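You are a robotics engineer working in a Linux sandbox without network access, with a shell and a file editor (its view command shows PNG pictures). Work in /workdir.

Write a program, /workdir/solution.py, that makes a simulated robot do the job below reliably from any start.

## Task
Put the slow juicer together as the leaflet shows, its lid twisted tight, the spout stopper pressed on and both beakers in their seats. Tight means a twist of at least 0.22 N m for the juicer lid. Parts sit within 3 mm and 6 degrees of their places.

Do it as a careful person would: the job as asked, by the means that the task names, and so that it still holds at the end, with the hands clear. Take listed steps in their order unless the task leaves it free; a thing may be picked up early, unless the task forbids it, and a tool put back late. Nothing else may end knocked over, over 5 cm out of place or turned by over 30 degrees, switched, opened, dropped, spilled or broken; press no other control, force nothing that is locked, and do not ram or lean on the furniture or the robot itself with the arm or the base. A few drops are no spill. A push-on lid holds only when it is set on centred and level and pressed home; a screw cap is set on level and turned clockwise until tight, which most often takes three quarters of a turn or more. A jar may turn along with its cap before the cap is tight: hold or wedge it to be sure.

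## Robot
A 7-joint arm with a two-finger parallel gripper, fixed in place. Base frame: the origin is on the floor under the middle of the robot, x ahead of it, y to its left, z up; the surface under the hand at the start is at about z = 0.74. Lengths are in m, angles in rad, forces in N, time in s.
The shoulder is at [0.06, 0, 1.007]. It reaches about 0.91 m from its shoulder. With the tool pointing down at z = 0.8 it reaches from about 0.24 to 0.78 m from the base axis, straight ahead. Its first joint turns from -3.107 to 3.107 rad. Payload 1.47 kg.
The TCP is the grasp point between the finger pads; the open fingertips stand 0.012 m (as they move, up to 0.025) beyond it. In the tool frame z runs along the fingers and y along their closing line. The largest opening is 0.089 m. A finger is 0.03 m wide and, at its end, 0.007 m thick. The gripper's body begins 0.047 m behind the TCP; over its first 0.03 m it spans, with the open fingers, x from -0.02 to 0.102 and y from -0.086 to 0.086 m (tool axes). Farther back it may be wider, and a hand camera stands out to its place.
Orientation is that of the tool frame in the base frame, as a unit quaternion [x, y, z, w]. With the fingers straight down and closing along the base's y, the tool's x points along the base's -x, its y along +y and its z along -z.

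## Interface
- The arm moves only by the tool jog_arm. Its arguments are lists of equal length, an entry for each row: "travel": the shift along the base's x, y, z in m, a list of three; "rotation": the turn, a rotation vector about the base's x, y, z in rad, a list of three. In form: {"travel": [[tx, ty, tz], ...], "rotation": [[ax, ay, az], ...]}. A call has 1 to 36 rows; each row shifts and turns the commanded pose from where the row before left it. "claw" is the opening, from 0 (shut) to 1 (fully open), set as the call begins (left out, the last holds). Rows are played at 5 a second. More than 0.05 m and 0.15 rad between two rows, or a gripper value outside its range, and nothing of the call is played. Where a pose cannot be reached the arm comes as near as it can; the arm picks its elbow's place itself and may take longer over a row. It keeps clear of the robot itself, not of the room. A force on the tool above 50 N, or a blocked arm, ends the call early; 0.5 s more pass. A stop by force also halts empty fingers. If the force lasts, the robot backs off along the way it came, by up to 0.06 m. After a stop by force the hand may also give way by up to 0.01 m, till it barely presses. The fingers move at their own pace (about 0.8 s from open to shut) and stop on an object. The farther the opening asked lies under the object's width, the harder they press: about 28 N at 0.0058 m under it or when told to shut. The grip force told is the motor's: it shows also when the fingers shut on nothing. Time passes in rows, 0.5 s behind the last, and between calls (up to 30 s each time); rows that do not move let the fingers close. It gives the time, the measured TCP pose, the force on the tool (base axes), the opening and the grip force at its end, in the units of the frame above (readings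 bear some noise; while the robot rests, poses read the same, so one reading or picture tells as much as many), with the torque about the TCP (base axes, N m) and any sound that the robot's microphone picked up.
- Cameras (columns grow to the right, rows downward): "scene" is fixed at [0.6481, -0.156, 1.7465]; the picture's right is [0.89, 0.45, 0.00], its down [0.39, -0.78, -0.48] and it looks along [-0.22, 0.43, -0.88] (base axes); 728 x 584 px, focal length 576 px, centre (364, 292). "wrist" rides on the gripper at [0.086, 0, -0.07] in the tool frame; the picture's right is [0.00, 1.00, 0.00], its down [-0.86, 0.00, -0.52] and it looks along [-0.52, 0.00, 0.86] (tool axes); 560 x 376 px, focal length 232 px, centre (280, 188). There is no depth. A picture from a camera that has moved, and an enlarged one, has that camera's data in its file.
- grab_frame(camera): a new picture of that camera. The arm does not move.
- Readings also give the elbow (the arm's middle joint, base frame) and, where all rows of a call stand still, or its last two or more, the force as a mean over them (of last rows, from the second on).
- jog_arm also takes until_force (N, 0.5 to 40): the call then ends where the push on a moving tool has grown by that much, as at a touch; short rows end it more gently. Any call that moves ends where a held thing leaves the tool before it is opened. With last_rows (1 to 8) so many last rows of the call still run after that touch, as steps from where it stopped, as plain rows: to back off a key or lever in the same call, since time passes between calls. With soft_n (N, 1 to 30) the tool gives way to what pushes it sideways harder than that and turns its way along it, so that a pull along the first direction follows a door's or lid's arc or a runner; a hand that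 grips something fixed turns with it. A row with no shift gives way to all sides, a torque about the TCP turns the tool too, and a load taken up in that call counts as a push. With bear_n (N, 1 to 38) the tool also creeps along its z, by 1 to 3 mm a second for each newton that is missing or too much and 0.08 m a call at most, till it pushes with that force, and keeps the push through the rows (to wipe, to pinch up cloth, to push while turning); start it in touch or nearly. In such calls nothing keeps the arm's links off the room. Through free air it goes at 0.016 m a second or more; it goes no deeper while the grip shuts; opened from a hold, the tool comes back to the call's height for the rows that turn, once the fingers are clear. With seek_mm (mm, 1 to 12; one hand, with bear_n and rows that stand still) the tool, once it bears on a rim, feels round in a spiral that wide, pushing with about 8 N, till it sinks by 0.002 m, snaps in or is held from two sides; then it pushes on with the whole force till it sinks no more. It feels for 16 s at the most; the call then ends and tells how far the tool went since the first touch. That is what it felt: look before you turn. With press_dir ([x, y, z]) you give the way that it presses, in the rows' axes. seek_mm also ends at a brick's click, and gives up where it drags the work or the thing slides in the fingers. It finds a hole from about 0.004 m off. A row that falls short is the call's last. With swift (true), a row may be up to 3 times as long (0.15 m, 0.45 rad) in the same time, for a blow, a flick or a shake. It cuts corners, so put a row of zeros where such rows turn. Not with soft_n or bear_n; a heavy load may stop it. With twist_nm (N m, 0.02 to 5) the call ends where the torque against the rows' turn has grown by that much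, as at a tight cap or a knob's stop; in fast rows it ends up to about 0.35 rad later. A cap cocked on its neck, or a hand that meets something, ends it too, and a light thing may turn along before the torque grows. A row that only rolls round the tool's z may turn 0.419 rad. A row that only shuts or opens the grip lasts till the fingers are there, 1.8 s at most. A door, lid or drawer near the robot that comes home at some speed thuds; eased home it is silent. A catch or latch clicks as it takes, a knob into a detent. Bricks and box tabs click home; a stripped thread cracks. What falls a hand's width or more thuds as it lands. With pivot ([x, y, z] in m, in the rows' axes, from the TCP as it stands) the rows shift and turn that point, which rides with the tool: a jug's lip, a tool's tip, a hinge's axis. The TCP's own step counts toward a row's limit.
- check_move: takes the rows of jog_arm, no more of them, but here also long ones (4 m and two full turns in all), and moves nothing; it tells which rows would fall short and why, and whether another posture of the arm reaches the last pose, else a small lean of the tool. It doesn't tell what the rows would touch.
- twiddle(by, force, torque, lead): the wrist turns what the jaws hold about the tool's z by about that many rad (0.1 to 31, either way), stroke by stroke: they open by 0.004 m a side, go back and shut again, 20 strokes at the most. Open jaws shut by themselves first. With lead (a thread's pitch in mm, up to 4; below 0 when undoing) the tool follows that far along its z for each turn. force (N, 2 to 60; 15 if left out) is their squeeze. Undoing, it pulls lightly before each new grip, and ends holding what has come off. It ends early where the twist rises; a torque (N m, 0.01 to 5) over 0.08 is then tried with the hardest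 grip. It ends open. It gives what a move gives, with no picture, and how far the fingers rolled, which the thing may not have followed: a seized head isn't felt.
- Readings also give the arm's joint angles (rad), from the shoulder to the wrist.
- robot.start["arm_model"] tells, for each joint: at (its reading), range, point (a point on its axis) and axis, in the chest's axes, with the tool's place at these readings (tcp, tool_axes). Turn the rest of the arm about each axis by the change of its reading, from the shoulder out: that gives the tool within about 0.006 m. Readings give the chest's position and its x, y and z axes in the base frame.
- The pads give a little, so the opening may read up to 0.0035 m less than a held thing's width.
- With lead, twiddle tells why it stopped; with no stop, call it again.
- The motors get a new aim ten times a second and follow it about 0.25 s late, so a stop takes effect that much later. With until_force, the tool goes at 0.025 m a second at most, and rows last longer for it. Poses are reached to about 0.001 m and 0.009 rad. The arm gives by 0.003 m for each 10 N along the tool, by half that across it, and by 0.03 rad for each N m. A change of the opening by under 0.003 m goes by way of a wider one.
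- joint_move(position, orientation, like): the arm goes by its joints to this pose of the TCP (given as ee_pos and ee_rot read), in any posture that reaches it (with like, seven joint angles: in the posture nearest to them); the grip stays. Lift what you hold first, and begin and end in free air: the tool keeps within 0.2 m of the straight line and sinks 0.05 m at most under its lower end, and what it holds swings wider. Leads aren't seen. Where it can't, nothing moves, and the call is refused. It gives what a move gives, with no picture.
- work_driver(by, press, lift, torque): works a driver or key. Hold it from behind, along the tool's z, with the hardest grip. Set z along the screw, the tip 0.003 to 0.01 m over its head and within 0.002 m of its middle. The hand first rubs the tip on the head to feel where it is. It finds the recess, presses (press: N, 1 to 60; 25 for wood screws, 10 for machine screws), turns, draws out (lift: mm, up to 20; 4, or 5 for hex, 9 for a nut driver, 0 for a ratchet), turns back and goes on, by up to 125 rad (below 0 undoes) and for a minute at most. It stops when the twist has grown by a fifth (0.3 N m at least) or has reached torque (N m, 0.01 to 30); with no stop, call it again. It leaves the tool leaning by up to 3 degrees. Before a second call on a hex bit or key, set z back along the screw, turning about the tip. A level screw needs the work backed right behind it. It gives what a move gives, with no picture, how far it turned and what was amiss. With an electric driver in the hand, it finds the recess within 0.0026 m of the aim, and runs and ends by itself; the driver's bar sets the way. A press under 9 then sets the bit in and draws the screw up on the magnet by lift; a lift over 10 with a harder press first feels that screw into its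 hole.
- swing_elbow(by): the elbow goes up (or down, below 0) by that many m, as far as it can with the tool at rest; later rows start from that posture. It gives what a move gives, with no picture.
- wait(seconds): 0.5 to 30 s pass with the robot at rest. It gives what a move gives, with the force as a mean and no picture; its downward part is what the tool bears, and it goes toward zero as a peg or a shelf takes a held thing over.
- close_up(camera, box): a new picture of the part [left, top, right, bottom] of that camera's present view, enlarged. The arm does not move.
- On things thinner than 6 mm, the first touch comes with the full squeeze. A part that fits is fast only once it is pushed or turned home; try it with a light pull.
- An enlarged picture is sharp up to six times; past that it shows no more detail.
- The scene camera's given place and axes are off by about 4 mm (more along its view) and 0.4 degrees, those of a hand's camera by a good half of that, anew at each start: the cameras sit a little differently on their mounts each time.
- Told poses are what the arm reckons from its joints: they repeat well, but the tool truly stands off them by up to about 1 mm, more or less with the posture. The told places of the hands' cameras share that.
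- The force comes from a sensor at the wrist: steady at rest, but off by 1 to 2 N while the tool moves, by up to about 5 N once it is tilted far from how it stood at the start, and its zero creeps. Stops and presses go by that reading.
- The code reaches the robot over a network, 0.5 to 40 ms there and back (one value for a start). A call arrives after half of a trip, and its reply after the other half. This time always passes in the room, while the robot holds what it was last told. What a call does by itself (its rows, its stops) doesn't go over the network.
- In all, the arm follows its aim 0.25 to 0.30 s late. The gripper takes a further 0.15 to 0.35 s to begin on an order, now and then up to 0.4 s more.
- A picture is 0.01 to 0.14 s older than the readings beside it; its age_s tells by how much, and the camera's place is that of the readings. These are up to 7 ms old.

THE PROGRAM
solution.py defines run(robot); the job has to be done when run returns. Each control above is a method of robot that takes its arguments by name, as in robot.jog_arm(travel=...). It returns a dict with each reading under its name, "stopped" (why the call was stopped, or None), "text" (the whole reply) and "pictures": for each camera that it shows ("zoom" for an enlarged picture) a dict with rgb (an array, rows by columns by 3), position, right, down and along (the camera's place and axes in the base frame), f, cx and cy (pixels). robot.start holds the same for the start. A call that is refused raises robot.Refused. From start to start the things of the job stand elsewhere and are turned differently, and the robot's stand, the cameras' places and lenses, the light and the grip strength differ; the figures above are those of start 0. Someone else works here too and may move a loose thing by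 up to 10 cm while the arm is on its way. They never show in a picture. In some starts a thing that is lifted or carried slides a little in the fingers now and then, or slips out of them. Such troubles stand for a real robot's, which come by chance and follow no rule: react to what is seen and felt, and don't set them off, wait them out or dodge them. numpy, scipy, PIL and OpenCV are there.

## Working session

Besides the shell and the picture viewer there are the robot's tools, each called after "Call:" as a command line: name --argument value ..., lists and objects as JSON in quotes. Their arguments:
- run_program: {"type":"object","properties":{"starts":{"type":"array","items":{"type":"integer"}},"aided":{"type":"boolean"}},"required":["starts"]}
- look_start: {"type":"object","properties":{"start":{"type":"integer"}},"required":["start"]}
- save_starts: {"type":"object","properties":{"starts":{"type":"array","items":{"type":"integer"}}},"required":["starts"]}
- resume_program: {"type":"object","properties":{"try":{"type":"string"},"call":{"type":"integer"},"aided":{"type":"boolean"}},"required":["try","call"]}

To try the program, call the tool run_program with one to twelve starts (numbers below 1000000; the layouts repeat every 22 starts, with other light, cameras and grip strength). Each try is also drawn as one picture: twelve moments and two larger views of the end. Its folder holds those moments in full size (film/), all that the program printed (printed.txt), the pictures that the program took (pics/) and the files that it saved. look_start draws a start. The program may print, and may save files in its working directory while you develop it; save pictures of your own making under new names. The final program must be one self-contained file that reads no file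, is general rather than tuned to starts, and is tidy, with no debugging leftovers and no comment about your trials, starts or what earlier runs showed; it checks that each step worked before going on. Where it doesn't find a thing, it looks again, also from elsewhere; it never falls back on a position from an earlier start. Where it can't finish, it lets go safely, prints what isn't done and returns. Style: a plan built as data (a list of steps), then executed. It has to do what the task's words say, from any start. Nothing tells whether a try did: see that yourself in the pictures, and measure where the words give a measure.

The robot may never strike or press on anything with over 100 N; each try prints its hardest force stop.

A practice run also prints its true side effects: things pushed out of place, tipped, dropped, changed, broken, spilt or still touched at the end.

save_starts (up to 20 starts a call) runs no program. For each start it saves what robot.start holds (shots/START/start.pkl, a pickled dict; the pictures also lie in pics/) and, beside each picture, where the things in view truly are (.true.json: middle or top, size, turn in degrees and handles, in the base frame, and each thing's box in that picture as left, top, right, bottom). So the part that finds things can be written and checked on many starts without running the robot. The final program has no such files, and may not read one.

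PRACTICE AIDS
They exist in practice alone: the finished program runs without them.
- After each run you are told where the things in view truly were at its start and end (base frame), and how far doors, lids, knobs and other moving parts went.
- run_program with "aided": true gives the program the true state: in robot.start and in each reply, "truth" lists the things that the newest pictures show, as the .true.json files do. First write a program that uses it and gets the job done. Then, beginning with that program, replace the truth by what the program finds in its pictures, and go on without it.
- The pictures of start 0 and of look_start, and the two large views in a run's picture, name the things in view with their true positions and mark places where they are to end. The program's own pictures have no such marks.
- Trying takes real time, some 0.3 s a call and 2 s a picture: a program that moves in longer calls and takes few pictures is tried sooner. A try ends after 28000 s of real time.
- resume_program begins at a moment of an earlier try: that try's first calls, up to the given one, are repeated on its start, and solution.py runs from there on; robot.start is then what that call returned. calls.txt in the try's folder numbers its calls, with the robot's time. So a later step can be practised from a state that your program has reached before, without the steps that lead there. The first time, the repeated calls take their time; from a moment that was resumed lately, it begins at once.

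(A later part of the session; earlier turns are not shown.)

```bash
cd /workdir; cat dev/plan.py dev/bench.py dev/ways.py
```

```text
# ---------------------------------------------------------------- the plan

# A grip closes on a width, with the fingertips at one height of the part, which ends at the other. With a radius it
# pinches a wall there. The wall may slope outward; a slope of 180 degrees takes the part from its foot.
# spare: the room at each open finger. past: how far the pads may reach past the part's axis.
Grip = namedtuple("Grip", "width tip end radius slope spare past azimuths", defaults=(0, 0, 7, 31, (0,)))
# A hold closes along one axis of the part, round a point (x, z), from any side; the fingertips go past that point.
Hold = namedtuple("Hold", "axis x z past")
# seen: the share of its edges that a picture has to show. righting, holds: the grips for it once it has fallen over.
# tilts: how it can be put down on the table, the handiest way first. turns: how many ways round it fits its seat.
# rest: how high it stands over the table in its stand. reversible: both of its ends are alike.
Part = namedtuple("Part", "shape colours seen grip righting holds tilts turns rest reversible",
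                  defaults=(None, (), (), (0,), 24, 0, False))
# seat: the part's place on its carrier (x, z). entry: how far over that it first meets other parts.
Step = namedtuple("Step", "action part carrier seat entry", defaults=(None, None, None))

BOWL_WALL = [side + angle for angle in range(-75, 76, 15) for side in (0, 180)]
BEAKER_GRIPS = (Grip(71, 52, 80),
                [Grip(71, 48, 80), Grip(66, 28, 0, slope=180)],
                [Hold("y", 0, 42, 10), Hold("z", 22, 40, 8)], (0, 87, 180))
PARTS = {
    "base": Part(BASE, ["cream", "black"], 0.42, turns=1),
    "leaflet": Part(LEAFLET, ["print"], 0.7, turns=1),
    "stand": Part(STAND, ["paper"], 0.5, turns=2),
    "loaded stand": Part(LOADED_STAND, ["yellow"], 0.45, turns=2),
    "pulp beaker": Part(PULP_BEAKER, ["black"], 0.6, *BEAKER_GRIPS),
    "juice beaker": Part(JUICE_BEAKER, ["teal"], 0.42, *BEAKER_GRIPS),
    "sieve": Part(SIEVE, ["green"], 0.55, Grip(58.8, 22.7, 31),
                  [Grip(76, 29, 12, slope=180, spare=6)],
                  [Hold("y", 0, 20, 10), Hold("z", 18, 15, 8)], (0, 46, 60, 72, 180)),
    "bowl": Part(BOWL, ["teal", "black"], 0.35, Grip(5.8, 27, 55, radius=50, azimuths=BOWL_WALL),
                 [], [Hold("y", -75, 10, 8)], (0, 35, 50, 180), turns=1),
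    "stopper": Part(STOPPER, ["orange"], 0.55, Grip(20.8, 5, 19, spare=6),
                    [Grip(20.8, 2, 20, past=8.4), Grip(20.8, 18, 0, slope=180, past=8.4)],
                    [Hold("y", 0, 10, 7), Hold("z", 0, 10, 7)], (0, 90, 180)),
    "gate": Part(GATE, ["yellow"], 0.6, Grip(26, 21.5, 36, spare=6),
                 [Grip(26, 10, 36, spare=5, past=0.9)],
                 [Hold("y", 0, 18, 1), Hold("z", 0, 18, 1)], (90, 0), turns=2, rest=4, reversible=True),
    "ring": Part(RING, ["red"], 0.55, Grip(32, 4.5, 12, spare=3.5),
                 [Grip(32, 1.5, 12, past=14)],
                 [Hold("y", 0, 8, 4), Hold("y", 10, 8, 4), Hold("z", 8, 6, 6)], (0, 90), reversible=True),
    "cage": Part(CAGE, ["green", "green"], 0.42, Grip(6.8, 53, 66, radius=43.6, spare=5),
                 [Grip(6.8, 47, 66, radius=43.6), Grip(10.5, 15, 0, radius=41.8, slope=180)],
                 [Hold("z", 40, 33, 8)], (0, 90, 180)),
    "basket": Part(BASKET, ["black", "black"], 0.5, Grip(81.4, 68.5, 82),
                   [Grip(81.4, 58, 82), Grip(66, 25, 0, slope=180)],
                   [Hold("y", 0, 44, 10), Hold("z", 26, 41, 8)], (0, 80, 180)),
    "auger": Part(AUGER, ["brown", "brown"], 0.36, Grip(17.2, 69.5, 83),
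                  [Grip(17.2, 67.5, 83)], [Hold("y", 0, 83, 7)], (0, 84)),
    "lid": Part(LID, ["teal"], 0.38, Grip(40, 72, 100),
                [Grip(40, 68, 100), Grip(6.7, 24, 0, radius=53.6, slope=180)],
                [Hold("y", 0, 82, 10)], (0, 94, 132, 180)),
    "hopper": Part(HOPPER, ["cream"], 0.55, Grip(5, 25, 40, radius=29.6, slope=41, spare=5),
                   [Grip(48.4, 13, 0, slope=180)], [Hold("y", 0, -1, 10)], (0, 63, 75, 180)),
    "pusher": Part(PUSHER, ["black"], 0.5, Grip(21.8, 66, 85, spare=5),
                   [Grip(21.8, 56, 85, past=20), Grip(28.8, 28, 0, slope=180, past=14)],
                   [Hold("y", 0, 26, 8), Hold("y", 0, 68, 7)], (0, 84, 180)),
}

PLAN = [
    Step("limber up", "the arm"),
    Step("spot", "leaflet"),
    Step("measure", "base"),
    Step("survey", "the table"),
    Step("set in", "pulp beaker", "base", (-106.3, 13), 3),
    Step("set in", "juice beaker", "base", (106.3, 13), 3),
    Step("set in", "sieve", "juice beaker", (0, 62), 18),
    Step("set in", "bowl", "base", (0, 115), 36),
    Step("press on", "stopper", "bowl", (85.9, 15.8), 11),
    Step("set in", "gate", "bowl", (-86.8, 4), 18),
    Step("set in", "ring", "bowl", (0, 5.3), 50),
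    Step("set in", "cage", "bowl", (0, 5.3), 50),
    Step("set in", "basket", "bowl", (0, 5.3), 66),
    Step("set in", "auger", "basket", (0, 14), 68),
    Step("set in", "lid", "bowl", (0, 51.5), 52),
    Step("tighten", "lid", "bowl", (0, 47.4)),
    Step("set in", "hopper", "lid", (0, 85.5), 15),
    Step("set in", "pusher", "hopper", (0, -27.3), 68),
    Step("stand clear", "of the juicer"),
]

# ---------------------------------------------------------------- what is known of the table

ON_TABLE = np.array([10 * MM, 10 * MM, 0.5 * MM, 0, 0, 0.1])
ON_CARRIER = np.array([3 * MM, 3 * MM, 1 * MM, 0.003, 0.003, 0.02])
ROUGHLY = np.array([20 * MM, 20 * MM, 4 * MM, 0, 0, 0.2])
ANYHOW = np.array([10 * MM, 10 * MM, 10 * MM, 0.01, 0.01, 0.1])
ANY_WAY_UP = np.array([10 * MM, 10 * MM, 10 * MM, 0.3, 0.3, 0.3])
IN_SEAT = np.array([0.6 * MM, 0.6 * MM, 3 * MM, 0.02, 0.02, 0.05])
NEAR_SEAT = np.array([5 * MM, 5 * MM, 5 * MM, 0.1, 0.1, 0.1])
SLID = np.array([0.2 * MM, 0.3 * MM, 3 * MM, 0.003, 0.004, 0.01])
SWUNG = np.array([0.7 * MM, 0.5 * MM, 3 * MM, 0.03, 0.03, 0.02])


class Bench:
    """The poses of the things, which of them is seated on which, which have to be looked for and which fell."""

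    def __init__(self):
        self.poses = {}
        self.carriers = {}
        self.lost = set(PARTS) & {step.part for step in PLAN}
        self.fallen = set()
        self.tried = {name: [] for name in PARTS}
        self.edge = None

    def riders(self, name):
        return [n for rider, carrier in self.carriers.items() if carrier == name for n in (rider, *self.riders(rider))]

    def move(self, name, T):
        """Gives a thing a new pose; what is seated on it goes along."""
        for rider in self.riders(name):
            self.poses[rider] = T @ inverse(self.poses[name]) @ self.poses[rider]
        self.poses[name] = T

    def found(self, name, T):
        self.move(name, T)
        if PARTS[name].rest and name not in self.fallen:
            self.poses["stand"] = shifted(T, -PARTS[name].rest * MM * UP)
        self.lost.discard(name)
        self.fallen.discard(name)

    def fell(self, name, T):
        """Notes that a thing lies somewhere near T, any way up."""
        self.poses[name] = T
        self.carriers.pop(name, None)
        self.lost.add(name)
        self.fallen.add(name)

    def middle(self, name):
        return apply(self.poses[name], PARTS[name].shape.middle)

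    def margin(self, point):
        """How far inside the table's edge a point lies."""
        return cv2.pointPolygonTest(self.edge, (float(point[0]), float(point[1])), True)

    def seat(self, step):
        carrier = self.poses[step.carrier]
        return upright(apply(carrier, np.array([step.seat[0], 0, step.seat[1]]) * MM), yaw_of(carrier))

    def home(self, name):
        """The seat of a part, if what carries it is in place."""
        step = next(step for step in PLAN if step.part == name)
        return self.seat(step) if step.carrier in ("base", *self.carriers) else None

    def is_home(self, name):
        home = nearest_turn(name, self.home(name), self.poses[name])
        return apart(home, self.poses[name]) < 2 * MM and angle_between(home, self.poses[name]) < 0.06

    def things(self, *without):
        return [(PARTS[name].shape, T) for name, T in self.poses.items() if name not in {*without, *self.lost}]

    def is_taken(self, name, T):
        """Tells whether a thing at this pose would lie mostly within another."""
        skin = apply(T, PARTS[name].shape.surface(max(4 * MM, PARTS[name].shape.radius / 12)))
        return any(np.mean(shape.distance(apply(inverse(place), skin)) < 0.7 * MM) > 0.5
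                   for shape, place in self.things(name, *self.riders(name)))

    def top(self):
        """The height of the juicer as far as it is built."""
        return max(self.poses[n][2, 3] + PARTS[n].shape.height for n in ["base", *self.carriers])

    def rooms(self, points, radii, *without):
        """The room between these balls and each thing near them; less of it is needed over the table."""
        rooms = [0.05 if "table" in without else 2 * (points[:, 2] - radii - TABLE).min()]
        low, high = points.min(0) - 0.1, points.max(0) + 0.1
        for shape, T in self.things(*without):
            middle = apply(T, shape.middle)
            if np.linalg.norm(middle - np.clip(middle, low, high)) < shape.radius:
                local = apply(inverse(T), points)
                near = np.all(np.abs(local - shape.middle) < shape.half + radii[:, None] + 0.04, 1)
                if near.any():
                    rooms.append((shape.distance(local[near]) - radii[near]).min())
        return np.array(rooms)

    def relief(self, margin, *without):
        """A function that gives the height of what stands within this margin of each point."""
        heights, cell = np.full((320, 320), TABLE, np.float32), 5 * MM

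        def cells(points):
            return tuple(np.clip((points[:, :2] + 0.4) / cell, 0, 319).astype(int).T)

        for shape, T in self.things(*without):
            points = apply(T, shape.surface(cell))
            np.maximum.at(heights, cells(points), points[:, 2])
        heights = cv2.dilate(heights, cv2.getStructuringElement(cv2.MORPH_ELLIPSE, (2 * int(margin / cell) + 1,) * 2))
        return lambda points: heights[cells(points)]

    def fit(self, views, name, T, sigmas, spans=np.zeros(6), frame=None):
        """Where the views show a thing near T, and the share of its edges that they show there."""
        part = PARTS[name]
        if frame is None:
            frame = T if standing(T) else pose(apply(T, part.shape.middle))
            sigmas, spans = (np.r_[v[:5], v[5] * (part.turns < 24 or not standing(T))] for v in (sigmas, spans))
        for view in views:
            view.blinds = self.things(name)
        kept = refine(views, part.shape, T, frame, sigmas)
        starts, step = search(views, part.shape, T, frame, spans) if np.any(spans) else ((), 0)
        others = [refine(views, part.shape, start, frame, sigmas, (2 * step, 1.2 * MM, 0.7 * MM)) for start in starts]
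        return max([kept, *others], key=lambda fit: fit[1] + 0.02 * (fit is kept))

# ---------------------------------------------------------------- grasps and ways

CEILING = TABLE + 0.125
LIFT = 45 * MM
RANK = 30
GENTLE = np.radians([0, 8, 16, 24, 32, 40])
STEEP = np.radians([40, -40, 48, -48, 32, -32, 56, -56, 24, -24, 64, -64, 0])

# pose: the tool in the part's frame. away: the way out of the grasp, in the tool's frame.
# pivot: how far behind the fingertips the part is held. steep: it is a grasp for a part that has fallen over.
Grasp = namedtuple("Grasp", "pose away width opening depth pivot steep cost")


def grasps(grip, steep=False):
    """The ways to take a part, with the hand tilted about its closing line; below zero the camera changes sides."""
    width, depth = grip.width * MM, (grip.end - grip.tip) / np.cos(np.radians(grip.slope)) * MM
    for tilt, azimuth, side in product(STEEP if steep else GENTLE, grip.azimuths, (1, -1) if grip.radius else (1,)):
        wall = upright((0, 0, 0), np.radians(azimuth)) @ pose(
            [0, side * grip.radius * MM, grip.tip * MM], turn([-side * np.radians(grip.slope), 0, 0]))
        R, half = turn([0, -abs(tilt), 0]) @ DOWN, PAD_HALF_WIDTH * np.cos(tilt)
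        back = max(np.clip(0.3 * depth / max(np.tan(abs(tilt)), 1e-3), 6 * MM, half), 2 * half - grip.past * MM)
        tcp = [-back, 0, 0] + PAD_HALF_WIDTH * R[:, 0] - fingertip(width - 2 * MM) * R[:, 2]
        tool = wall @ pose(tcp, R) @ (HALF_TURN if tilt < 0 else np.eye(4))
        if back * np.tan(abs(tilt)) < depth - 1 * MM or grip.past < 2:
            yield Grasp(tool, -UP if steep and not grip.radius else wall[:3, 2] @ tool[:3, :3], width,
                        min(width + 2 * grip.spare * MM, FULL_GAP), depth, depth / 2, steep,
                        2 + ((abs(tilt) - 0.75) / 0.2) ** 2 if steep else (tilt / 0.25) ** 2)


def backed(tool, grasp, margin):
    """The tool's pose once it has drawn back from the grasp, this far beyond the part."""
    return tool @ pose((grasp.depth + margin) * grasp.away)


def righting_grasps(name):
    return [grasp for grip in PARTS[name].righting for grasp in grasps(grip, steep=True)]


def side_grasps(name):
    """The ways to take a part by its holds, from every side on which the hand fits round it."""
    surface = PARTS[name].shape.surface(3 * MM)
    for hold, angle, way in product(PARTS[name].holds, np.arange(16) * np.pi / 8, (np.eye(4), HALF_TURN)):
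        R = turn([np.pi / 2 * (hold.axis == "z"), 0, 0]) @ turn([0, angle, 0])
        tips = pose(np.array([hold.x, 0, hold.z]) * MM + hold.past * MM * R[:, 2], R) @ way
        x, y, z = apply(inverse(tips), surface).T
        passed = (abs(x) < PAD_HALF_WIDTH) & (z < 0)
        width = np.ptp(y[passed])
        opening = min(width + 10 * MM, FULL_GAP)
        tool = tips @ pose([0, y[passed].min() + width / 2, -fingertip(width - 2 * MM)])
        if opening > width + 6 * MM and hand(opening).distance(apply(inverse(tool), surface)).min() > 2.5 * MM:
            yield Grasp(tool, -UP, width, opening, -z[passed].min(), hold.past * MM, True, 8)


def strain(tool):
    """What it costs the arm to stand at this pose; endless where it cannot."""
    arm = posture(tool)
    if not (0.21 < arm.stretch < 0.636 and abs(arm.swivel) < 1.8 and 0.28 < arm.bend < 2.6 and abs(arm.roll) < 2.6):
        return np.inf
    return ((max(arm.stretch - 0.60, 0) / 0.03) ** 2 + (max(0.27 - arm.stretch, 0) / 0.05) ** 2
            + 0.1 * arm.roll ** 2 + 0.5 * arm.swivel ** 4)


def crowding(rooms, wanted):
    """What these rooms cost; the first one is that over the table, which the fingers may come close to."""
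    return np.inf if rooms.min() < 1.0 * MM else float(np.sum((3 * np.maximum(1 - rooms[1:] / wanted, 0) ** 2) ** 2))


def turnings(name, T):
    """The poses in which the part looks the same as at T."""
    turns = PARTS[name].turns
    return [T @ upright((0, 0, 0), 2 * np.pi * k / turns) for k in range(turns)]


def best_pose(bench, name, grasp, poses, rise, limit=np.inf):
    """The one of these poses of the part at which the hand can work best with this grasp, after its cost."""
    options = []
    for k, T in enumerate(poses):
        tool = T @ grasp.pose
        if tool[2, 2] < -0.3 and hand(grasp.width).heights(tool)[0] > TABLE:
            again = sum(apart(tool, old) < 8 * MM and angle_between(tool, old) < 0.3 for old in bench.tried[name])
            options.append((max(strain(tool), strain(shifted(tool, rise * UP))) + 4 * again, k, T))
    best = limit, None
    for cost, _, T in sorted(options):
        if cost >= best[0]:
            break
        points, radii = body(T @ grasp.pose, grasp.opening, 5 * MM)
        away = grasp.depth * (T @ grasp.pose)[:3, :3] @ grasp.away
        shifts = [k * away for k in (0, 0.5, 1)] + [k * rise * UP for k in (0.33, 0.67, 1)] + [0.08 * UP, 0.11 * UP]
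        cost += crowding(bench.rooms(np.concatenate([points + s for s in shifts]), np.tile(radii, 8), name), 0.02)
        if cost < best[0]:
            best = cost, T
    return best if best[1] is not None else (np.inf, None)


def best_grasp(bench, name, choices, goals=()):
    """The grasp that serves best where the part lies and at the goals (pose, rise), and the part's pose for it."""
    best = np.inf, None, None
    for grasp in choices:
        cost = grasp.cost
        for T, rise in (*goals, (bench.poses[name], LIFT)):
            if cost < best[0]:
                more, turned = best_pose(bench, name, grasp, turnings(name, T), rise, best[0] - cost)
                cost += more
        if cost < best[0]:
            best = cost, grasp, turned
    return best[1:]


def settings(name, grasp):
    """The ways to set down a part in this grasp, the handiest first: their ranks and its poses over the origin."""
    for rank, tilt in enumerate(PARTS[name].tilts):
        for T in sorted(turnings(name, PARTS[name].shape.lying(tilt)), key=lambda T: abs((T @ grasp.pose)[2, 1])):
            tool = T @ grasp.pose
            if (tool[2, 2] < -0.37 and (not tilt or abs(tool[2, 1]) < 0.2)
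                    and all(hand(gap).heights(tool)[0] > 0.5 * MM for gap in (grasp.width, grasp.opening))):
                yield rank, T
                break


def rank_of(name, grasp):
    return next(settings(name, grasp), [np.inf])[0]


@lru_cache(None)
def moving_grasps(name):
    """All grasps of a part; the less handily it can be set down with one, the more that costs."""
    choices = [*grasps(PARTS[name].grip), *righting_grasps(name), *side_grasps(name)]
    return sorted((grasp._replace(cost=grasp.cost + RANK * rank_of(name, grasp)) for grasp in choices),
                  key=lambda grasp: grasp.cost)


def free_spots(bench, name, radius):
    """Places on the table with room for a part, the roomiest and nearest first."""
    spots = []
    for angle, distance in product(np.arange(-0.3, 1.9, 0.05), np.arange(0.40, 0.72, 0.025)):
        foot = from_polar(angle, distance, TABLE)[:3, 3]
        column = foot + np.outer([0.005, 0.05, 0.1], UP)
        room = min(shape.distance(apply(inverse(T), column)).min() for shape, T in bench.things(name))
        room = min(room, bench.margin(foot) - 0.04) - radius
        if room > 6 * MM:
            spots.append((abs(distance - 0.54) / 4 - min(room, 0.12), foot))
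    return [foot for _, foot in sorted(spots, key=itemgetter(0))[:60]]


def best_spot(bench, name, grasp):
    """A free place of the table at which the held part can be set down, and be taken up again if it has to lie."""
    for rank, attitude in settings(name, grasp):
        skin = apply(attitude, PARTS[name].shape.surface(6 * MM))
        follow_up = [g for g in moving_grasps(name) if g.cost < RANK * max(rank, 1) and g.cost % RANK < 3][:12]
        best = np.inf, None
        for order, foot in enumerate(free_spots(bench, name, np.linalg.norm(skin[:, :2], axis=1).min())):
            if 0.3 * order + 3 > best[0]:
                break
            for place in (upright(foot, yaw) for yaw in np.arange(16) * np.pi / 8):
                T = place @ attitude
                cost = 0.3 * order + best_pose(bench, name, grasp, [T], LIFT, best[0])[0]
                if cost < best[0]:
                    cost += crowding(bench.rooms(apply(place, skin), np.full(len(skin), 5 * MM), name, "table"), 0.02)
                if cost < best[0] and not standing(attitude):
                    cost += min([20] + [best_pose(bench, name, g, turnings(name, T), LIFT, 20)[0] for g in follow_up])
                if cost < best[0]:
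                    best = cost, T
        if best[1] is not None:
            return best[1]
    raise Trouble(f"there is no free place for the {name}")


def best_stroke(bench, name):
    """The grasp, the part's pose at the start and the angle of the longest clockwise turn that the arm can give."""
    middle = bench.poses[name][:3, 3]
    starts = [upright(middle, bearing(middle) + angle) for angle in np.arange(2.4, -2.5, -0.2)]
    for grasp in grasps(PARTS[name].grip):
        free = [T for T in starts if np.isfinite(strain(backed(T @ grasp.pose, grasp, 15 * MM)))]
        if len(free) > 6:
            return grasp, free[0], 0.2 * (len(free) - 1)
    raise Trouble(f"the arm cannot turn the {name} where it stands")


def viewpoints(bench, target, distance):
    """Tool poses from which the hand's camera looks at a point from three sides."""
    for roll in (-2.0, 0, 2.0):
        for lean, farther in product((0, 0.25, 0.5, 0.75, -0.25), (0, 0.06)):
            tool = from_polar(bearing(target), 0, 0, lean_y=-lean, roll=roll)
            tool = shifted(tool, target - apply(tool @ CAMERA_MOUNT, (distance + farther) * UP))
            if np.isfinite(strain(tool)) and bench.rooms(*body(tool, FULL_GAP, 12 * MM)).min() > 0.025:
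                yield tool
                break


def high_ways(start, goal, skin, floor):
    """Ways on which the points of the skin stay over the floor: up, across and down again."""
    level = max(start[2, 3], goal[2, 3], *(floor + T[2, 3] - apply(T, skin)[:, 2].min() for T in (start, goal)))
    for rise, distance in product((0, 0.04, 0.08, 0.13, 0.19), (np.inf, 0.58, 0.48, 0.38)):
        yield 5 * rise, [start, *(within_reach(T, level + rise, distance) for T in (start, goal)), goal]


def low_ways(start, goal, skin, relief):
    """Bowed ways on which the points of the skin follow the relief, so that a load has little height to fall from."""
    first, last = polar(start), polar(goal)
    side = np.cross(UP, (goal - start)[:3, 3])
    shares = np.linspace(0, 1, int(max(apart(start, goal) / 0.025, abs(last - first)[3:].max() / 0.09)) + 2)
    for bow in np.linspace(-0.5, 0.5, 11):
        line = [shifted(from_polar(*(first + s * (last - first))), bow * np.sin(np.pi * s) * side) for s in shares]
        heights = [T[2, 3] + np.max(np.maximum(relief(points) + 0.025, TABLE + LIFT) - points[:, 2])
                   for T in line for points in [apply(T, skin)]]
        yield 0, [start, *(within_reach(T, h) for T, h in zip(line, maximum_filter1d(heights, 3))), goal]


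def best_way(bench, start, goal, gap, load, floor):
    """Tool poses from start to goal that keep clear of everything; load is (name, its pose in the tool) or None."""
    carried = apply(load[1], PARTS[load[0]].shape.surface(10 * MM)) if load else np.zeros((0, 3))
    skin, without = np.r_[hand(gap).surface(12 * MM), carried], load[:1] if load else ()
    routes = list(high_ways(start, goal, skin, floor))
    if load and floor > TABLE:
        relief = bench.relief(0.03, *without)
        routes += low_ways(start, goal, skin, relief)

    def risk(tool):
        """What it would cost to lose the load here: from a height, over other things, at the edge or far out."""
        points = apply(tool, carried)
        return (8 * (points[:, 2].min() - TABLE) + 0.7 * np.mean(relief(points) > TABLE + 0.02)
                + 3 * max(1 - bench.margin(points.mean(0)) / 0.12, 0) + 10 * max(span(points.mean(0)) - 0.62, 0))

    ways = []
    for cost, corners in routes:
        way = sweep([polar(T) for T in corners])
        ways.append((cost + 0.1 * len(way) + (sum(map(risk, way)) if load and floor > TABLE else 0), way))
    best = np.inf, None
    for cost, way in sorted(ways, key=itemgetter(0)):
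        if cost >= best[0]:
            break
        for tool in way[:-1]:
            points, radii = body(tool, gap, 12 * MM)
            rooms = bench.rooms(np.r_[points, apply(tool, carried)], np.r_[radii, np.zeros(len(carried))], *without)
            price = crowding(rooms, 0.04) + (0 if reachable(tool) else 100) + 10 * (rooms[0] < 0.03)
            cost += min(price, 200) if apart(start, tool) < 0.03 else price
            if cost >= best[0]:
                break
        else:
            best = cost, way
    if best[1] is None:
        raise Trouble("there is no free way for the arm")
    return best[1]


def nearest_turn(name, T, like):
    """T turned about its axis, as far as the part's symmetry allows, to come nearest to another pose."""
    turns, angle = PARTS[name].turns, yaw_of(inverse(T) @ like)
    if turns < 24:
        angle = np.round(angle * turns / (2 * np.pi)) * 2 * np.pi / turns
    return T @ upright((0, 0, 0), angle)
```

```bash
cd /workdir; sed -n 1,250p dev/job.py
```

```text
# ---------------------------------------------------------------- the job

# Bearing and distance of the places on the table that the hand's camera looks down on in a search.
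LOOKOUTS = [(0.75, 0.6), (0.3, 0.56), (1.2, 0.56), (0.75, 0.44), (-0.1, 0.65), (1.6, 0.65), (0.5, 0.68), (1.0, 0.68)]
FAIR = 0.75
ATTEMPTS = 8
TWIST = 0.38
PINCH = 12 * MM


class Job:
    def __init__(self, robot):
        self.arm = Arm(robot)
        self.bench = Bench()
        self.held = self.grasp = self.in_hand = None
        self.way_out = None

    # ---- moving

    def travel(self, goal, floor=CEILING, **how):
        load = (self.held, self.in_hand) if self.held else None
        gap = max(self.arm.gap, how.get("claw", 0) * FULL_GAP)
        if self.arm.follow(best_way(self.bench, self.arm.aim, goal, gap, load, floor), **how):
            raise Trouble("something is in the way")
        self.arm.raise_elbow()

    def approach(self, goal, **how):
        self.travel(goal, TABLE, until_force=8, **how)

    def hover(self, tool, height, **how):
        """Goes over this pose, with the lowest point of the hand and its load at this height."""
        points = hand(0).surface(12 * MM)
        if self.held:
            points = np.r_[points, apply(self.in_hand, PARTS[self.held].shape.surface(10 * MM))]
        self.travel(within_reach(tool, tool[2, 3] + height - apply(tool, points)[:, 2].min()), **how)

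    def overlook(self, angle, distance):
        self.travel(from_polar(angle, np.clip(distance - 0.1, 0.34, 0.58), TABLE + 0.42, lean_y=-0.54), TABLE + 0.2)

    # ---- seeing

    def look_at(self, *names, margin=0.0):
        if self.held:
            self.bench.poses[self.held] = self.arm.tool @ self.in_hand
        return self.picture([(name, self.bench.poses[name]) for name in names], margin)

    def picture(self, things, margin):
        points = np.concatenate([apply(T, PARTS[name].shape.surface(8 * MM)) for name, T in things])
        view = self.arm.look(np.concatenate([points + margin * np.r_[way, 0] for way in COMPASS[::4]]))
        if self.held:
            self.bench.poses[self.held] = view.tool @ self.in_hand
        return view

    def sightings(self, wide, name, closer=True):
        """Poses at which a wide view's colours suggest a standing thing, each after how well its edges bear that out."""
        looks = "loaded stand" if PARTS[name].rest else name
        part = PARTS[looks]
        shift = max(15 * MM, part.shape.radius / 4.5)
        spans = np.array([shift, shift, 0, 0, 0, 0.25 if part.turns == 1 else 0.4])
        for guess in candidates(wide, self.bench, name):
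            view = self.picture([(looks, guess)], shift) if closer else wide
            T, share = max((self.bench.fit([view], looks, guess @ upright((0, 0, 0), angle), ROUGHLY, spans)
                            for angle in (np.arange(4) * np.pi / 4 if part.turns == 2 else [0])), key=itemgetter(1))
            if name == "base" and name in self.bench.poses and abs(yaw_of(inverse(T) @ self.bench.poses[name])) > np.pi / 2:
                T = T @ HALF_TURN
            if not self.bench.is_taken(name, T):
                yield share / part.seen, upright(np.r_[T[:2, 3], guess[2, 3]], yaw_of(T))

    def examinations(self, wide, name, visited):
        """The like for a part that may lie any way up, on the table or on other things; no place is visited twice."""
        shape, home = PARTS[name].shape, self.bench.home(name)
        places = [(apply(guess, shape.middle), 0.02, None) for guess in candidates(wide, self.bench, name)]
        last = self.bench.middle(name) if name in self.bench.poses else None
        if last is not None:
            places.append((np.r_[last[:2], TABLE + 0.04], 0.05, None))
        if home is not None:
            over_seat = last is not None and np.linalg.norm((last - home[:3, 3])[:2]) < 0.06
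            places.insert(0 if over_seat else len(places), (apply(home, shape.middle) + 0.025 * UP, 0.05, home))
        for middle, spread, hint in places:
            for _ in range(2):
                if any(np.linalg.norm(middle - old) < 6 * MM for old in visited):
                    break
                visited.append(middle)
                views = []
                for tool in viewpoints(self.bench, middle, 0.19 + shape.radius):
                    self.travel(tool, claw=1.0)
                    views.append(self.arm.look(middle + (shape.radius + spread + 0.02) * np.r_[np.eye(3), -np.eye(3)]))
                merit, T = any_pose(views, self.bench, name, middle, spread, hint) if len(views) > 1 else (0, None)
                if merit > 0.6:
                    yield merit, T
                    middle, spread = apply(T, shape.middle), 0.02

    def find(self, *names):
        """Searches for the lost ones of these things, first near where they were last, then lying any way up."""
        def lost():
            return sorted((name for name in names if name in self.bench.lost), key=self.bench.fallen.__contains__)

        last = [self.bench.middle(name) for name in lost() if name in self.bench.poses]
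        best, visited = {name: (FAIR, None) for name in names}, {name: [] for name in names}
        for _ in range(2):
            for lookout in [(bearing(p), span(p)) for p in last] + LOOKOUTS:
                if not lost():
                    return
                self.overlook(*lookout)
                wide = self.arm.look()
                for name in lost():
                    fallen = name in self.bench.fallen
                    for merit, T in self.examinations(wide, name, visited[name]) if fallen else self.sightings(wide, name):
                        best[name] = max(best[name], (merit, T), key=MERIT)
                        if merit >= 1:
                            self.bench.found(name, T)
                            break
            for name in lost():
                if PARTS[name].grip and name not in self.bench.fallen:
                    self.bench.fallen.add(name)
                    best[name] = FAIR, None
                elif best[name][1] is None:
                    raise Trouble(f"the {name} is nowhere to be seen")
                else:
                    self.bench.found(name, best[name][1])

    def track(self, view, name, shift):
        """Updates a loose thing from a view; gives how far it stands from where it was thought to be.

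        One view tells less of a lying part than the three did that found it, so it counts only if the part has moved.
        """
        old, points = self.bench.poses[name], PARTS[name].shape.surface(8 * MM)
        T, share = self.bench.fit([view], name, old, ON_TABLE, np.array([shift, shift, 0, 0, 0, 0.2]))
        moved = np.linalg.norm(apply(T, points) - apply(old, points), axis=1).max()
        if share < (0.85 if standing(old) else 0.6) * PARTS[name].seen or (moved > 6 * MM and not standing(old)):
            self.bench.lost.add(name)
            if not standing(old) or old[2, 3] > TABLE + 8 * MM:
                self.bench.fallen.add(name)
            self.find(name)
            return np.inf
        if not standing(old):
            return 0
        self.bench.move(name, T)
        return moved

    def check_hold(self, view):
        """Measures how the part sits in the fingers: it slides downward, and it may swing, above all in a pinch."""
        closing, steep, T = view.tool[:3, 1], self.grasp.steep, view.tool @ self.in_hand
        level = unit(np.cross(UP, closing))
        frame = pose(apply(view.tool, [0, 0, fingertip(self.arm.gap) - self.grasp.pivot]),
                     np.c_[level, closing, np.cross(level, closing)])

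        def fit(start, sigmas, shifts, turns):
            return self.bench.fit([view], self.held, start, sigmas, np.r_[np.multiply(shifts, MM), turns], frame)

        if self.grasp.width < PINCH:
            searches = [((2, 0, 12), (0, 0.8, 0.15)), ((0, 1, 12), (0.06, 0, 0.15)), ((2, 1, 1), (0.03, 0.15, 0.06))]
            for shifts, turns in searches[not steep:]:
                T, share = fit(T, SWUNG, shifts, turns)
        else:
            slid = fit(T, SLID + np.eye(6)[0] * steep * MM, (2 * steep, 0, 12), (0, 0, 0))
            swung = fit(T, SWUNG, (2, 0, 12), (0, 0.8 if steep else 0.15, 0))
            T, share = swung if swung[1] > slid[1] + 0.12 else slid
        seen = share >= 0.7 * PARTS[self.held].seen
        if seen:
            self.in_hand, self.bench.poses[self.held] = inverse(view.tool) @ T, T
        return seen

    def check_seat(self, step):
        """Tells whether the part is seen in its seat, in doubt from two sides, and notes where it is seen."""
        name, part = step.part, PARTS[step.part]
        home = self.bench.poses[name] = nearest_turn(name, self.bench.seat(step), self.bench.poses[name])
        views = []
        for sigmas, shift in ((IN_SEAT, 0), (NEAR_SEAT, 4 * MM)):
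            if views:
                roll = polar(self.arm.aim)[5]
                self.hover(from_polar(bearing(home[:3, 3]), span(home[:3, 3]), TABLE, roll=roll - np.copysign(1.8, roll)),
                           max(self.bench.top(), home[2, 3] + part.shape.height) + 0.03)
            views.append(self.look_at(name, step.carrier))
            T, share = self.bench.fit(views, name, home, sigmas, np.array([shift, shift, 6 * MM + shift, 0, 0, 0]))
            off = np.linalg.norm(apply(T, part.shape.middle) - apply(home, part.shape.middle))
            self.note("seated", (inverse(home) @ T)[:3, 3], f"lean {np.degrees(lean_of(T)):.1f} share {share:.2f}")
            if share >= 0.8 * part.seen and off < 2 * MM + shift / 4 and angle_between(home, T) < 0.08:
                self.bench.poses[name] = upright(np.r_[T[:2, 3], home[2, 3]], yaw_of(T))
                return True
        self.bench.poses[name] = T
        if share < 0.8 * part.seen:
            self.bench.fell(name, home)
        return False

    # ---- handling

    def holds(self):
        return bool(self.held) and -4.5 * MM < self.arm.gap - self.grasp.width < 2.5 * MM and self.arm.gap > 1 * MM

    def take_hold(self, name, grasp, T):
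        """Goes down round the part from just over it and shuts the fingers."""
        self.way_out = self.arm.aim
        self.arm.line(backed(T @ grasp.pose, grasp, 6 * MM))
        if self.arm.line(T @ grasp.pose, 4 * MM, until_force=5):
            self.bench.fell(name, T)
            raise Trouble(f"the fingers met something on their way round the {name}")
        self.arm.claw(0)
        self.held, self.grasp, self.in_hand = name, grasp, inverse(self.arm.tool) @ T
        self.in_hand[1, 3] = inverse(grasp.pose)[1, 3]
        if not self.holds():
            raise Trouble(f"the fingers did not close on the {name}")

    def let_go(self):
        self.bench.poses[self.held] = self.arm.tool @ self.in_hand
        self.held = self.way_out = None
        self.arm.claw(self.grasp.opening)
        self.arm.line(backed(self.arm.aim, self.grasp, 15 * MM), 0.01)

    def pick(self, name, grasp, T, rise):
        """Looks at the part twice on the way to it and lifts it; tells whether it stayed where it had been seen."""
        low, high = PARTS[name].shape.heights(T)
        self.bench.tried[name].append(T @ grasp.pose)
        self.hover(T @ grasp.pose, max(CEILING, high + 0.025), claw=grasp.opening / FULL_GAP)
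        if self.track(self.look_at(name, margin=0.02), name, 12 * MM) > 15 * MM:
            return False
        T = nearest_turn(name, self.bench.poses[name], T)
        self.approach(backed(T @ grasp.pose, grasp, 15 * MM))
        if self.track(self.look_at(name, margin=0.005), name, 4 * MM) > 5 * MM:
            return False
        self.take_hold(name, grasp, nearest_turn(name, self.bench.poses[name], T))
        self.way_out = None
        if low < TABLE + 8 * MM:
            self.arm.line(shifted(self.arm.aim, LIFT * UP), 0.012)
        elif self.arm.line(shifted(self.arm.aim, max(LIFT, rise) * UP), 5 * MM, until_force=10):
            self.let_go()
            self.bench.fell(name, self.bench.poses[name])
            raise Trouble(f"the {name} is stuck")
        if not self.holds():
            raise Trouble(f"the {name} slipped out of the fingers")
        return True

    def fetch(self, step):
        """Picks a part up so that it can go to its seat; where no grasp serves for both, it is righted or moved first."""
        name, part, rise = step.part, PARTS[step.part], step.entry * MM + 5 * MM
        for _ in range(ATTEMPTS):
            self.find(name)
            choices = grasps(part.grip) if standing(self.bench.poses[name]) else righting_grasps(name) if part.rest else []
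            grasp, T = best_grasp(self.bench, name, choices, [(self.bench.seat(step), rise)])
            if grasp is None:
                self.move_aside(name, rise)
            elif self.pick(name, grasp, T, rise):
                return
        raise Trouble(f"the {name} could not be picked up for its seat")

    def move_aside(self, name, rise):
        grasp, T = best_grasp(self.bench, name, moving_grasps(name))
        if grasp is None:
```

```bash
cd /workdir; sed -n 251,500p dev/job.py; cat dev/spy.py dev/aid.py dev/drop.py
```

```text
            self.bench.fell(name, self.bench.poses[name])
            raise Trouble(f"there is no way to grasp the {name}")
        if self.pick(name, grasp, T, rise):
            self.put_aside()

    def put_aside(self):
        """Sets the held part down on a free spot of the table, as upright as the grasp allows."""
        name = self.held
        for _ in range(3):
            grasp = self.grasp._replace(pose=inverse(self.in_hand))
            grasp = grasp if rank_of(name, grasp) <= rank_of(name, self.grasp) else self.grasp
            spot, before = best_spot(self.bench, name, grasp), self.in_hand
            self.hover(spot @ grasp.pose, TABLE + 0.07)
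            seen = self.check_hold(self.look_at(name, margin=0.025 * grasp.steep))
            if angle_between(before, self.in_hand) < 0.15:
                break
        tool = spot @ grasp.pose
        drop = PARTS[name].shape.heights(tool @ self.in_hand)[0] - TABLE
        self.approach(shifted(tool, (max(-drop, 0) + 15 * MM) * UP))
        self.arm.line(shifted(tool, -(drop + 8 * MM) * UP), 2.5 * MM, until_force=4)
        self.let_go()
        if seen and standing(self.bench.poses[name]) and not (grasp.steep or PARTS[name].rest):
            self.bench.poses[name] = upright(np.r_[self.bench.poses[name][:2, 3], TABLE], yaw_of(self.bench.poses[name]))
        else:
            self.bench.fell(name, self.bench.poses[name])

    def bring(self, step):
        """Brings the held part just over its seat; gives the pose that it has at home."""
        name, rise = step.part, step.entry * MM + 5 * MM
        for _ in range(ATTEMPTS):
            _, home = best_pose(self.bench, name, self.grasp._replace(pose=inverse(self.in_hand)),
                                turnings(name, self.bench.seat(step)), rise)
            if home is None:
                raise Trouble(f"the {name} cannot be brought to its seat in this grasp")
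            self.hover(home @ inverse(self.in_hand), max(home[2, 3] + rise + 0.02, TABLE + 0.1))
            view = self.look_at(name, "base")
            if not self.check_hold(view):
                raise Trouble(f"the {name} does not sit in the fingers as it should")
            if self.track(view, "base", 8 * MM) > 10 * MM:
                continue
            home = nearest_turn(name, self.bench.seat(step), home)
            self.approach(shifted(home, rise * UP) @ inverse(self.in_hand))
            view = self.look_at(name, step.carrier)
            self.check_hold(view)
            T, share = self.bench.fit([view], step.carrier, self.bench.poses[step.carrier], ON_CARRIER,
                                      np.array([2 * MM, 2 * MM, 0, 0, 0, 0.05]))
            if share >= 0.7 * PARTS[step.carrier].seen:
                self.bench.move(step.carrier, T)
                home = nearest_turn(name, self.bench.seat(step), home)
                self.arm.settle(shifted(home, rise * UP) @ inverse(self.in_hand))
                self.way_out = self.arm.aim
                return home
        raise Trouble(f"the seat of the {name} does not stay where it was seen")

    def height_over(self, home):
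        return (self.arm.tool @ self.in_hand)[2, 3] - home[2, 3]

    def lower(self, home, force):
        goal = shifted(self.arm.aim, -(self.height_over(home) + 8 * MM) * UP)
        return self.arm.line(goal, 2.5 * MM, until_force=force)

    def wiggle(self):
        """Feels for the seat in a small spiral, bearing down lightly."""
        start, share = self.arm.aim, np.linspace(0, 1, 29)[1:]
        radii, angles = 1.8 * MM * np.sin(np.pi * share ** 1.5), 7 * np.pi * share
        rows = [shifted(start, [r * np.cos(a), r * np.sin(a), 0]) for r, a in zip(radii, angles)]
        self.arm.follow(rows + [start] * 4, bear_n=3, press_dir=[0, 0, -1])

    def insert(self, step, home):
        """Lowers the held part until it is borne at the height of its seat."""
        self.bench.tried[step.part].append(home @ inverse(self.in_hand))
        for slack in (2 * MM, 2 * MM, 5 * MM):
            touched = self.lower(home, 4)
            self.note("lowered", self.height_over(home))
            if abs(self.height_over(home)) > 2 * MM:
                self.check_hold(self.look_at(step.part))
            if touched and self.height_over(home) <= slack:
                return
            if touched:
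                self.wiggle()
        raise Trouble(f"the {step.part} does not go into its seat")

    def confirm(self, step):
        if not self.check_seat(step):
            raise Trouble(f"the {step.part} is not seen in its seat")
        self.bench.carriers[step.part] = step.carrier

    def recover(self, keep):
        """After trouble: counts a part that left the fingers as lost, backs out, and sets down what is not to be kept."""
        if self.held and not self.holds():
            self.bench.fell(self.held, self.arm.tool @ self.in_hand)
            self.held = None
            self.arm.claw(self.grasp.opening)
        if self.held in self.bench.carriers:
            self.let_go()
        if self.way_out is not None:
            way_out, self.way_out = self.way_out, None
            self.arm.line(way_out, 6 * MM)
        if self.held and not keep:
            self.put_aside()

    # ---- the steps

    def limber_up(self, _):
        """Turns the last joint back from the end of its range."""
        roll = self.arm.reading["joint angles"][6]
        self.arm.line(self.arm.aim @ upright((0, 0, 0), np.clip(roll, -1.8, 1.8) - roll))
        self.arm.raise_elbow()

    def spot(self, step):
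        """Finds a tall thing with the scene camera, so that the arm can keep clear of it from the first move on."""
        name, overview = step.part, self.arm.overview()
        self.bench.edge = table_edge(overview)
        merit, T = max(self.sightings(overview, name, closer=False), key=MERIT, default=(0, None))
        if merit < FAIR:
            return self.find(name)
        self.bench.found(name, T)
        self.overlook(bearing(T[:3, 3]), 0.6)
        T, share = self.bench.fit([self.arm.look()], name, T, ON_TABLE, np.array([0.025, 0.025, 0, 0, 0, 0.06]))
        if share >= PARTS[name].seen:
            self.bench.move(name, T)

    def measure(self, step):
        """Finds the camera's true place on its mount, and which way round the base stands, from four views of it."""
        name, views, poses = step.part, [], []
        self.find(name)
        T = self.bench.poses[name]
        for roll, height in ((-2.2, 0.20), (-0.75, 0.18), (0.75, 0.24), (2.2, 0.18)):
            self.hover(from_polar(bearing(T[:3, 3]), span(T[:3, 3]), TABLE, roll=roll), TABLE + height, claw=1.0)
            views.append(self.look_at(name, margin=0.01))
            place, share = self.bench.fit(views[-1:], name, T, ANYHOW, np.array([0.01, 0.01, 0.008, 0, 0, 0.04]))
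            poses.append(place)
            if share < PARTS[name].seen:
                self.bench.lost.add(name)
                raise Trouble(f"the {name} is no longer where it was seen")
        misfit, correction, T = min((calibrate(views, PARTS[name].shape, [place @ way for place in poses], T @ way)
                                     for way in (np.eye(4), HALF_TURN)), key=itemgetter(0))
        self.note("calibrated", misfit, correction[:3, 3])
        if misfit > 0.4 * MM:
            self.bench.lost.add(name)
            raise Trouble(f"the views of the {name} do not agree")
        self.arm.correction = correction
        self.bench.move(name, T)

    def survey(self, _):
        self.find(*PARTS)

    def set_in(self, step):
        self.find("base", step.part)
        if not (self.held or self.bench.is_home(step.part)):
            self.fetch(step)
        if self.held:
            self.insert(step, self.bring(step))
            self.let_go()
        self.confirm(step)

    def press_on(self, step):
        """A harder push than needed would lever the bowl up, so the force grows only until the snap is heard."""
        self.find("base")
        if not self.held:
            self.fetch(step)
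        home = self.bring(step)
        self.arm.heard = ""
        for force in (4, 6, 9, 13):
            self.lower(home, force)
            self.note("pressed", self.height_over(home), self.arm.heard.strip())
            if "snap" in self.arm.heard.split("pop")[-1]:
                break
            self.wiggle()
        else:
            raise Trouble(f"the {step.part} does not snap on")
        self.let_go()
        self.confirm(step)
        if "snap" not in self.arm.heard.split("pop")[-1]:
            del self.bench.carriers[step.part]
            raise Trouble(f"the {step.part} came loose again")

    def tighten(self, step):
        """Turns the part clockwise, stroke by stroke, until the twist is reached with the part down in its seat."""
        self.find(step.part)
        if apart(self.bench.poses[step.part], self.bench.seat(step)) > 7 * MM:
            self.set_in(PLAN[PLAN.index(step) - 1])
        self.bench.carriers[step.part] = step.carrier
        for _ in range(12):
            grasp, T, angle = best_stroke(self.bench, step.part)
            self.travel(backed(T @ grasp.pose, grasp, 15 * MM), TABLE, claw=grasp.opening / FULL_GAP)
            idle = self.arm.twist
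            self.take_hold(step.part, grasp, T)
            tight = False
            for share in np.diff(np.linspace(0, angle, int(angle / 0.8) + 2)):
                axis = upright((self.arm.aim @ self.in_hand)[:3, 3])
                rows = [nudged(self.arm.aim, np.r_[0, 0, 0, 0, 0, -a], axis) for a in np.linspace(0, share, 15)[1:]]
                tight = self.arm.follow(rows, bear_n=6, press_dir=[0, 0, -1],
                                        twist_nm=float(np.clip(TWIST - (self.arm.twist - idle), 0.08, TWIST)))
                self.note("twist", tight, self.height_over(self.bench.seat(step)), self.arm.twist - idle)
                if tight:
                    break
            self.let_go()
            if tight:
                if not self.check_seat(step):
                    raise Trouble(f"the {step.part} binds before it is down")
                return
        raise Trouble(f"the {step.part} does not get tight")

    def stand_clear(self, _):
        if self.held:
            self.arm.line(shifted(self.arm.aim, -(self.arm.aim[2, 3] - TABLE) * UP), 5 * MM, until_force=4)
            self.let_go()
        self.overlook(*LOOKOUTS[0])


def carry_out(job, step, errors):
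    """Does a step, taking it up again after trouble; tells whether it got done."""
    for attempt in range(ATTEMPTS):
        try:
            if step is not PLAN[-1] or attempt < 2:
                job.recover(keep=attempt % 2 == 1)
            getattr(job, step.action.replace(" ", "_"))(step)
            return True
        except errors as trouble:
            print(f"{step.action} {step.part}: {trouble}")
    return False


def run(robot):
    job, errors = Job(robot), (Trouble, robot.Refused)
    for done, step in enumerate(PLAN):
        if not carry_out(job, step, errors):
            carry_out(job, PLAN[-1], errors)
            print("Not done:", "; ".join(f"{s.action} {s.part}" for s in PLAN[done:-1]))
            return
    print("The juicer is put together.")

import pickle, time, os, traceback
np.set_printoptions(precision=2, suppress=True, linewidth=200)
T0 = time.time(); LAST = {'n': 0, 'truth': {}, 'fit': 0}
LOG = open('log.txt', 'w')
def log(*a): print(*a, file=LOG, flush=True)
_print = print
def print(*a, **k):
    _print(*a, **k)
    if 'file' not in k: _print(*a, file=LOG, flush=True)
class Spy:
    def __init__(s, r): s.r = r; s.start = r.start; s.Refused = r.Refused
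    def __getattr__(s, k):
        f = getattr(s.r, k)
        def g(**a):
            r = f(**a); LAST['n'] += 1
            if r.get('pictures') and 'truth' in r: LAST['truth'] = _truth(r)
            if k not in ('wait', 'close_up', 'grab_frame', 'check_move'):
                o = ' '.join(f'{x}={a[x]:.2f}' if isinstance(a[x], float) else f'{x}={a[x]}' for x in a if x not in ('travel', 'rotation', 'orientation', 'like', 'position'))
                extra = [l for l in r['text'].split('\n') if not l.startswith(('stops so far', 'hardest press', 't:', 'ee_', 'wrist_f', 'moment', 'finger_', 'joint', 'elbow', 'stopped', 'heard', 'chest', 'mean force')) and l.strip()]
                log(f"  #{LAST['n']} {k[:5]} t={r['t']} n={len(a.get('travel', []))} {o}", (np.array(r['ee_pos']) * 1e3).round(1).tolist(), 'F', r['wrist_force'], 'M', r['moment'], 'gap', round(r['finger_gap'] * 1e3, 1), r['finger_force'], 'q37', r['joint angles'][2], r['joint angles'][6], ('HEARD ' + str(r['heard'])) if r.get('heard') else '', 'STOP ' + r['stopped'][11:60] if r['stopped'] else '', ('XTRA ' + ' | '.join(extra)[:200]) if extra else '')
            return r
        return g
def _note(self, *a): log('   ', *[x * 1e3 if isinstance(x, np.ndarray) and abs(x).max() < 1.0 else round(x * 1e3, 2) if isinstance(x, float) else x for x in a])
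Job.note = _note
_fit = Bench.fit
def _spyfit(self, views, name, T, sigmas, spans=np.zeros(6), frame=None):
    t = time.time(); T2, share = _fit(self, views, name, T, sigmas, spans, frame); LAST['fit'] += 1
    fr = T if frame is None else frame; d = inverse(fr) @ T2 @ inverse(T) @ fr
    e = LAST['truth'].get(name); tr = ''
    f1 = lambda a: '[' + ' '.join(f'{x:.1f}' for x in a) + ']'
    if e: tr = f"err {f1((apply(T2, PARTS[name].shape.middle) - e['centre']) * 1e3)} tilt {e['tilt']}/{np.degrees(lean_of(T2)):.1f}" + (f" yaw {e['yaw']}/{np.degrees(yaw_of(T2)):.1f}" if PARTS[name].turns < 24 else '')
    log(f"  fit{LAST['fit']} {name} {share:.2f} d", f1(d[:3, 3] * 1e3), f1(np.degrees(rotvec(d[:3, :3]))), 'at', f1((T2[:3, 3] - TABLE * UP) * 1e3), f'{time.time()-t:.1f}s', tr)
    v = views[-1]
    im = np.ascontiguousarray(np.clip(255 * (v.rgb / np.percentile(v.rgb, 99.5)) ** 0.7, 0, 255).astype(np.uint8)[..., ::-1])
    p, _ = v.trace(PARTS[name].shape, T2)
    for u in v.project(apply(T2, p)): cv2.circle(im, (int(u[0] * 16), int(u[1] * 16)), 12, (255, 0, 255), -1, cv2.LINE_AA, 4)
    cv2.putText(im, f"{LAST['fit']} {name} {share:.2f}", (4, 16), 0, 0.5, (0, 255, 255), 1)
    cv2.imwrite(f"fit{LAST['fit']:03d}.jpg", im, [cv2.IMWRITE_JPEG_QUALITY, 88])
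    pickle.dump(dict(views=[dict(rgb=v.rgb.astype(np.uint8), told=v.told, camera=v.camera, f=v.f, centre=v.centre, gap=LAST.get('gap')) for v in views], name=name, T=T, T2=T2, share=share, sigmas=sigmas, spans=spans, frame=frame, poses=dict(self.poses), truth=LAST['truth']), open(f"fit{LAST['fit']:03d}.pkl", 'wb'))
    return T2, share
Bench.fit = _spyfit
_look = Arm.look
def _spylook(self, points=None):
    v = _look(self, points); LAST['gap'] = self.gap
    if points is None: pickle.dump(dict(views=[dict(rgb=v.rgb.astype(np.uint8), told=v.told, camera=v.camera, f=v.f, centre=v.centre, gap=self.gap)], truth=LAST['truth']), open(f"wide{LAST['n']:03d}.pkl", 'wb')); log(f"  wide{LAST['n']:03d}")
    return v
Arm.look = _spylook
def _pack(v): return dict(rgb=v.rgb.astype(np.uint8), told=v.told, camera=v.camera, f=v.f, centre=v.centre, gap=LAST.get('gap'))
_any = any_pose
def any_pose(views, bench, name, middle, spread, hint):
    t = time.time(); Bench.fit = _fit
    try: merit, T = _any(views, bench, name, middle, spread, hint)
    finally: Bench.fit = _spyfit
    LAST['fit'] += 1; e = LAST['truth'].get(name); tr = ''
    if T is None: log(f"  any{LAST['fit']:03d} {name} nothing at", (middle * 1e3).round())
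    else:
        if e: tr = f"err {((apply(T, PARTS[name].shape.middle) - e['centre']) * 1e3).round(1)} true tilt {e['tilt']}"
        log(f"  any{LAST['fit']:03d} {name} merit {merit:.2f} at {((apply(T, PARTS[name].shape.middle) - TABLE * UP) * 1e3).round()} tilt {np.degrees(lean_of(T)):.1f} {time.time() - t:.0f}s {tr}")
    pickle.dump(dict(views=[_pack(v) for v in views], name=name, middle=middle, spread=spread, hint=hint, T2=np.eye(4) if T is None else T, share=merit, bench=bench.__dict__, truth=LAST['truth']), open(f"any{LAST['fit']:03d}.pkl", 'wb'))
    return merit, T

TRUE = {'juicer base':'base','juice beaker':'juice beaker','pulp beaker':'pulp beaker','juice sieve':'sieve','juicer bowl':'bowl','pulp gate':'gate','sealing ring':'ring','wiper cage':'cage','strainer basket':'basket','juicer auger':'auger','feed hopper':'hopper','food pusher':'pusher','spout stopper':'stopper','juicer lid':'lid','small drying stand':'stand','slow juicer leaflet':'leaflet'}
def _truth(reply):
    t = reply.get('truth') or []
    t = t['things'] if isinstance(t, dict) else t
    return {TRUE[e['name']]: e for e in t if e['name'] in TRUE}
_carry = carry_out
def carry_out(job, step, errors):
    k = PLAN.index(step)
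    if RESUME and 'done' not in LAST:
        st = pickle.load(open(RESUME, 'rb'))
        if k < st['step']: return True
        LAST['done'] = 1; LAST['n'] += st['n']; job.arm.correction = st['corr']; job.bench.__dict__.update(st['bench'])
    if k > LASTSTEP: return True
    log('==', k, step.action, step.part, 'call', LAST['n'], job.arm.reading['t'], round(time.time()-T0))
    pickle.dump(dict(step=k, n=LAST['n'], corr=job.arm.correction, bench=job.bench.__dict__), open(f'state{k}.pkl', 'wb'))
    return _carry(job, step, errors)
_run = run
def run(robot):
    robot = Spy(robot)
    if RESUME:
        robot.start = {**robot.wait(seconds=0.5), 'pictures': robot.grab_frame(camera='wrist')['pictures']}
    try: _run(robot)
    except Exception: traceback.print_exc(file=__import__('sys').stdout)
    print('real', round(time.time()-T0))

# practice harness: lets parts fall on purpose so that the recovery can be tested
_fetch = Job.fetch
def _dropfetch(self, step):
    _fetch(self, step)
    if step.part not in DROPS: return
    share = DROPS.pop(step.part); rng = LAST['rng']; name = step.part
    _, home = best_pose(self.bench, name, self.grasp._replace(pose=inverse(self.in_hand)), turnings(name, self.bench.seat(step)), step.entry * MM)
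    def travel(goal, floor=CEILING, **how):
        way = best_way(self.bench, self.arm.aim, goal, self.arm.gap, (self.held, self.in_hand), floor)
        k = int(np.clip(share * len(way) - 2, 1, len(way) - 1))
        self.arm.follow(way[:k]); log('DROPPED', name, k, 'of', len(way))
        self.arm.follow(way[k:k + 5], claw=min(1, (self.grasp.opening + 0.004) / FULL_GAP))
    self.travel = travel
    try: self.hover(home @ inverse(self.in_hand), self.bench.top() + 0.025)
    finally: del self.travel
    self.grasp = self.grasp._replace(width=0.2)
    raise Trouble('dropped on purpose')
Job.fetch = _dropfetch
_carry2 = carry_out
def carry_out(job, step, errors):
    ok = _carry2(job, step, errors)
    if not ok and step.part in ('pulp beaker', 'sieve', 'stopper', 'gate', 'ring', 'cage', 'auger'):
        print('GAVE UP', step.part)
        try: job.recover(False)
        except errors: return False
        return True
    return ok
_run2 = run
def run(robot):
    rng = LAST['rng'] = np.random.default_rng([SEED, int(np.asarray(robot.start['pictures']['scene']['rgb'], int).sum())])
    names = [s.part for s in PLAN if s.action in ('set in', 'press on')]
    DROPS.update({str(n): round(rng.uniform(*SHARE), 2) for n in rng.choice(ONLY or names, COUNT, replace=False)})
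    log('DROPS', DROPS)
    _run2(robot)
DROPS = {}
```

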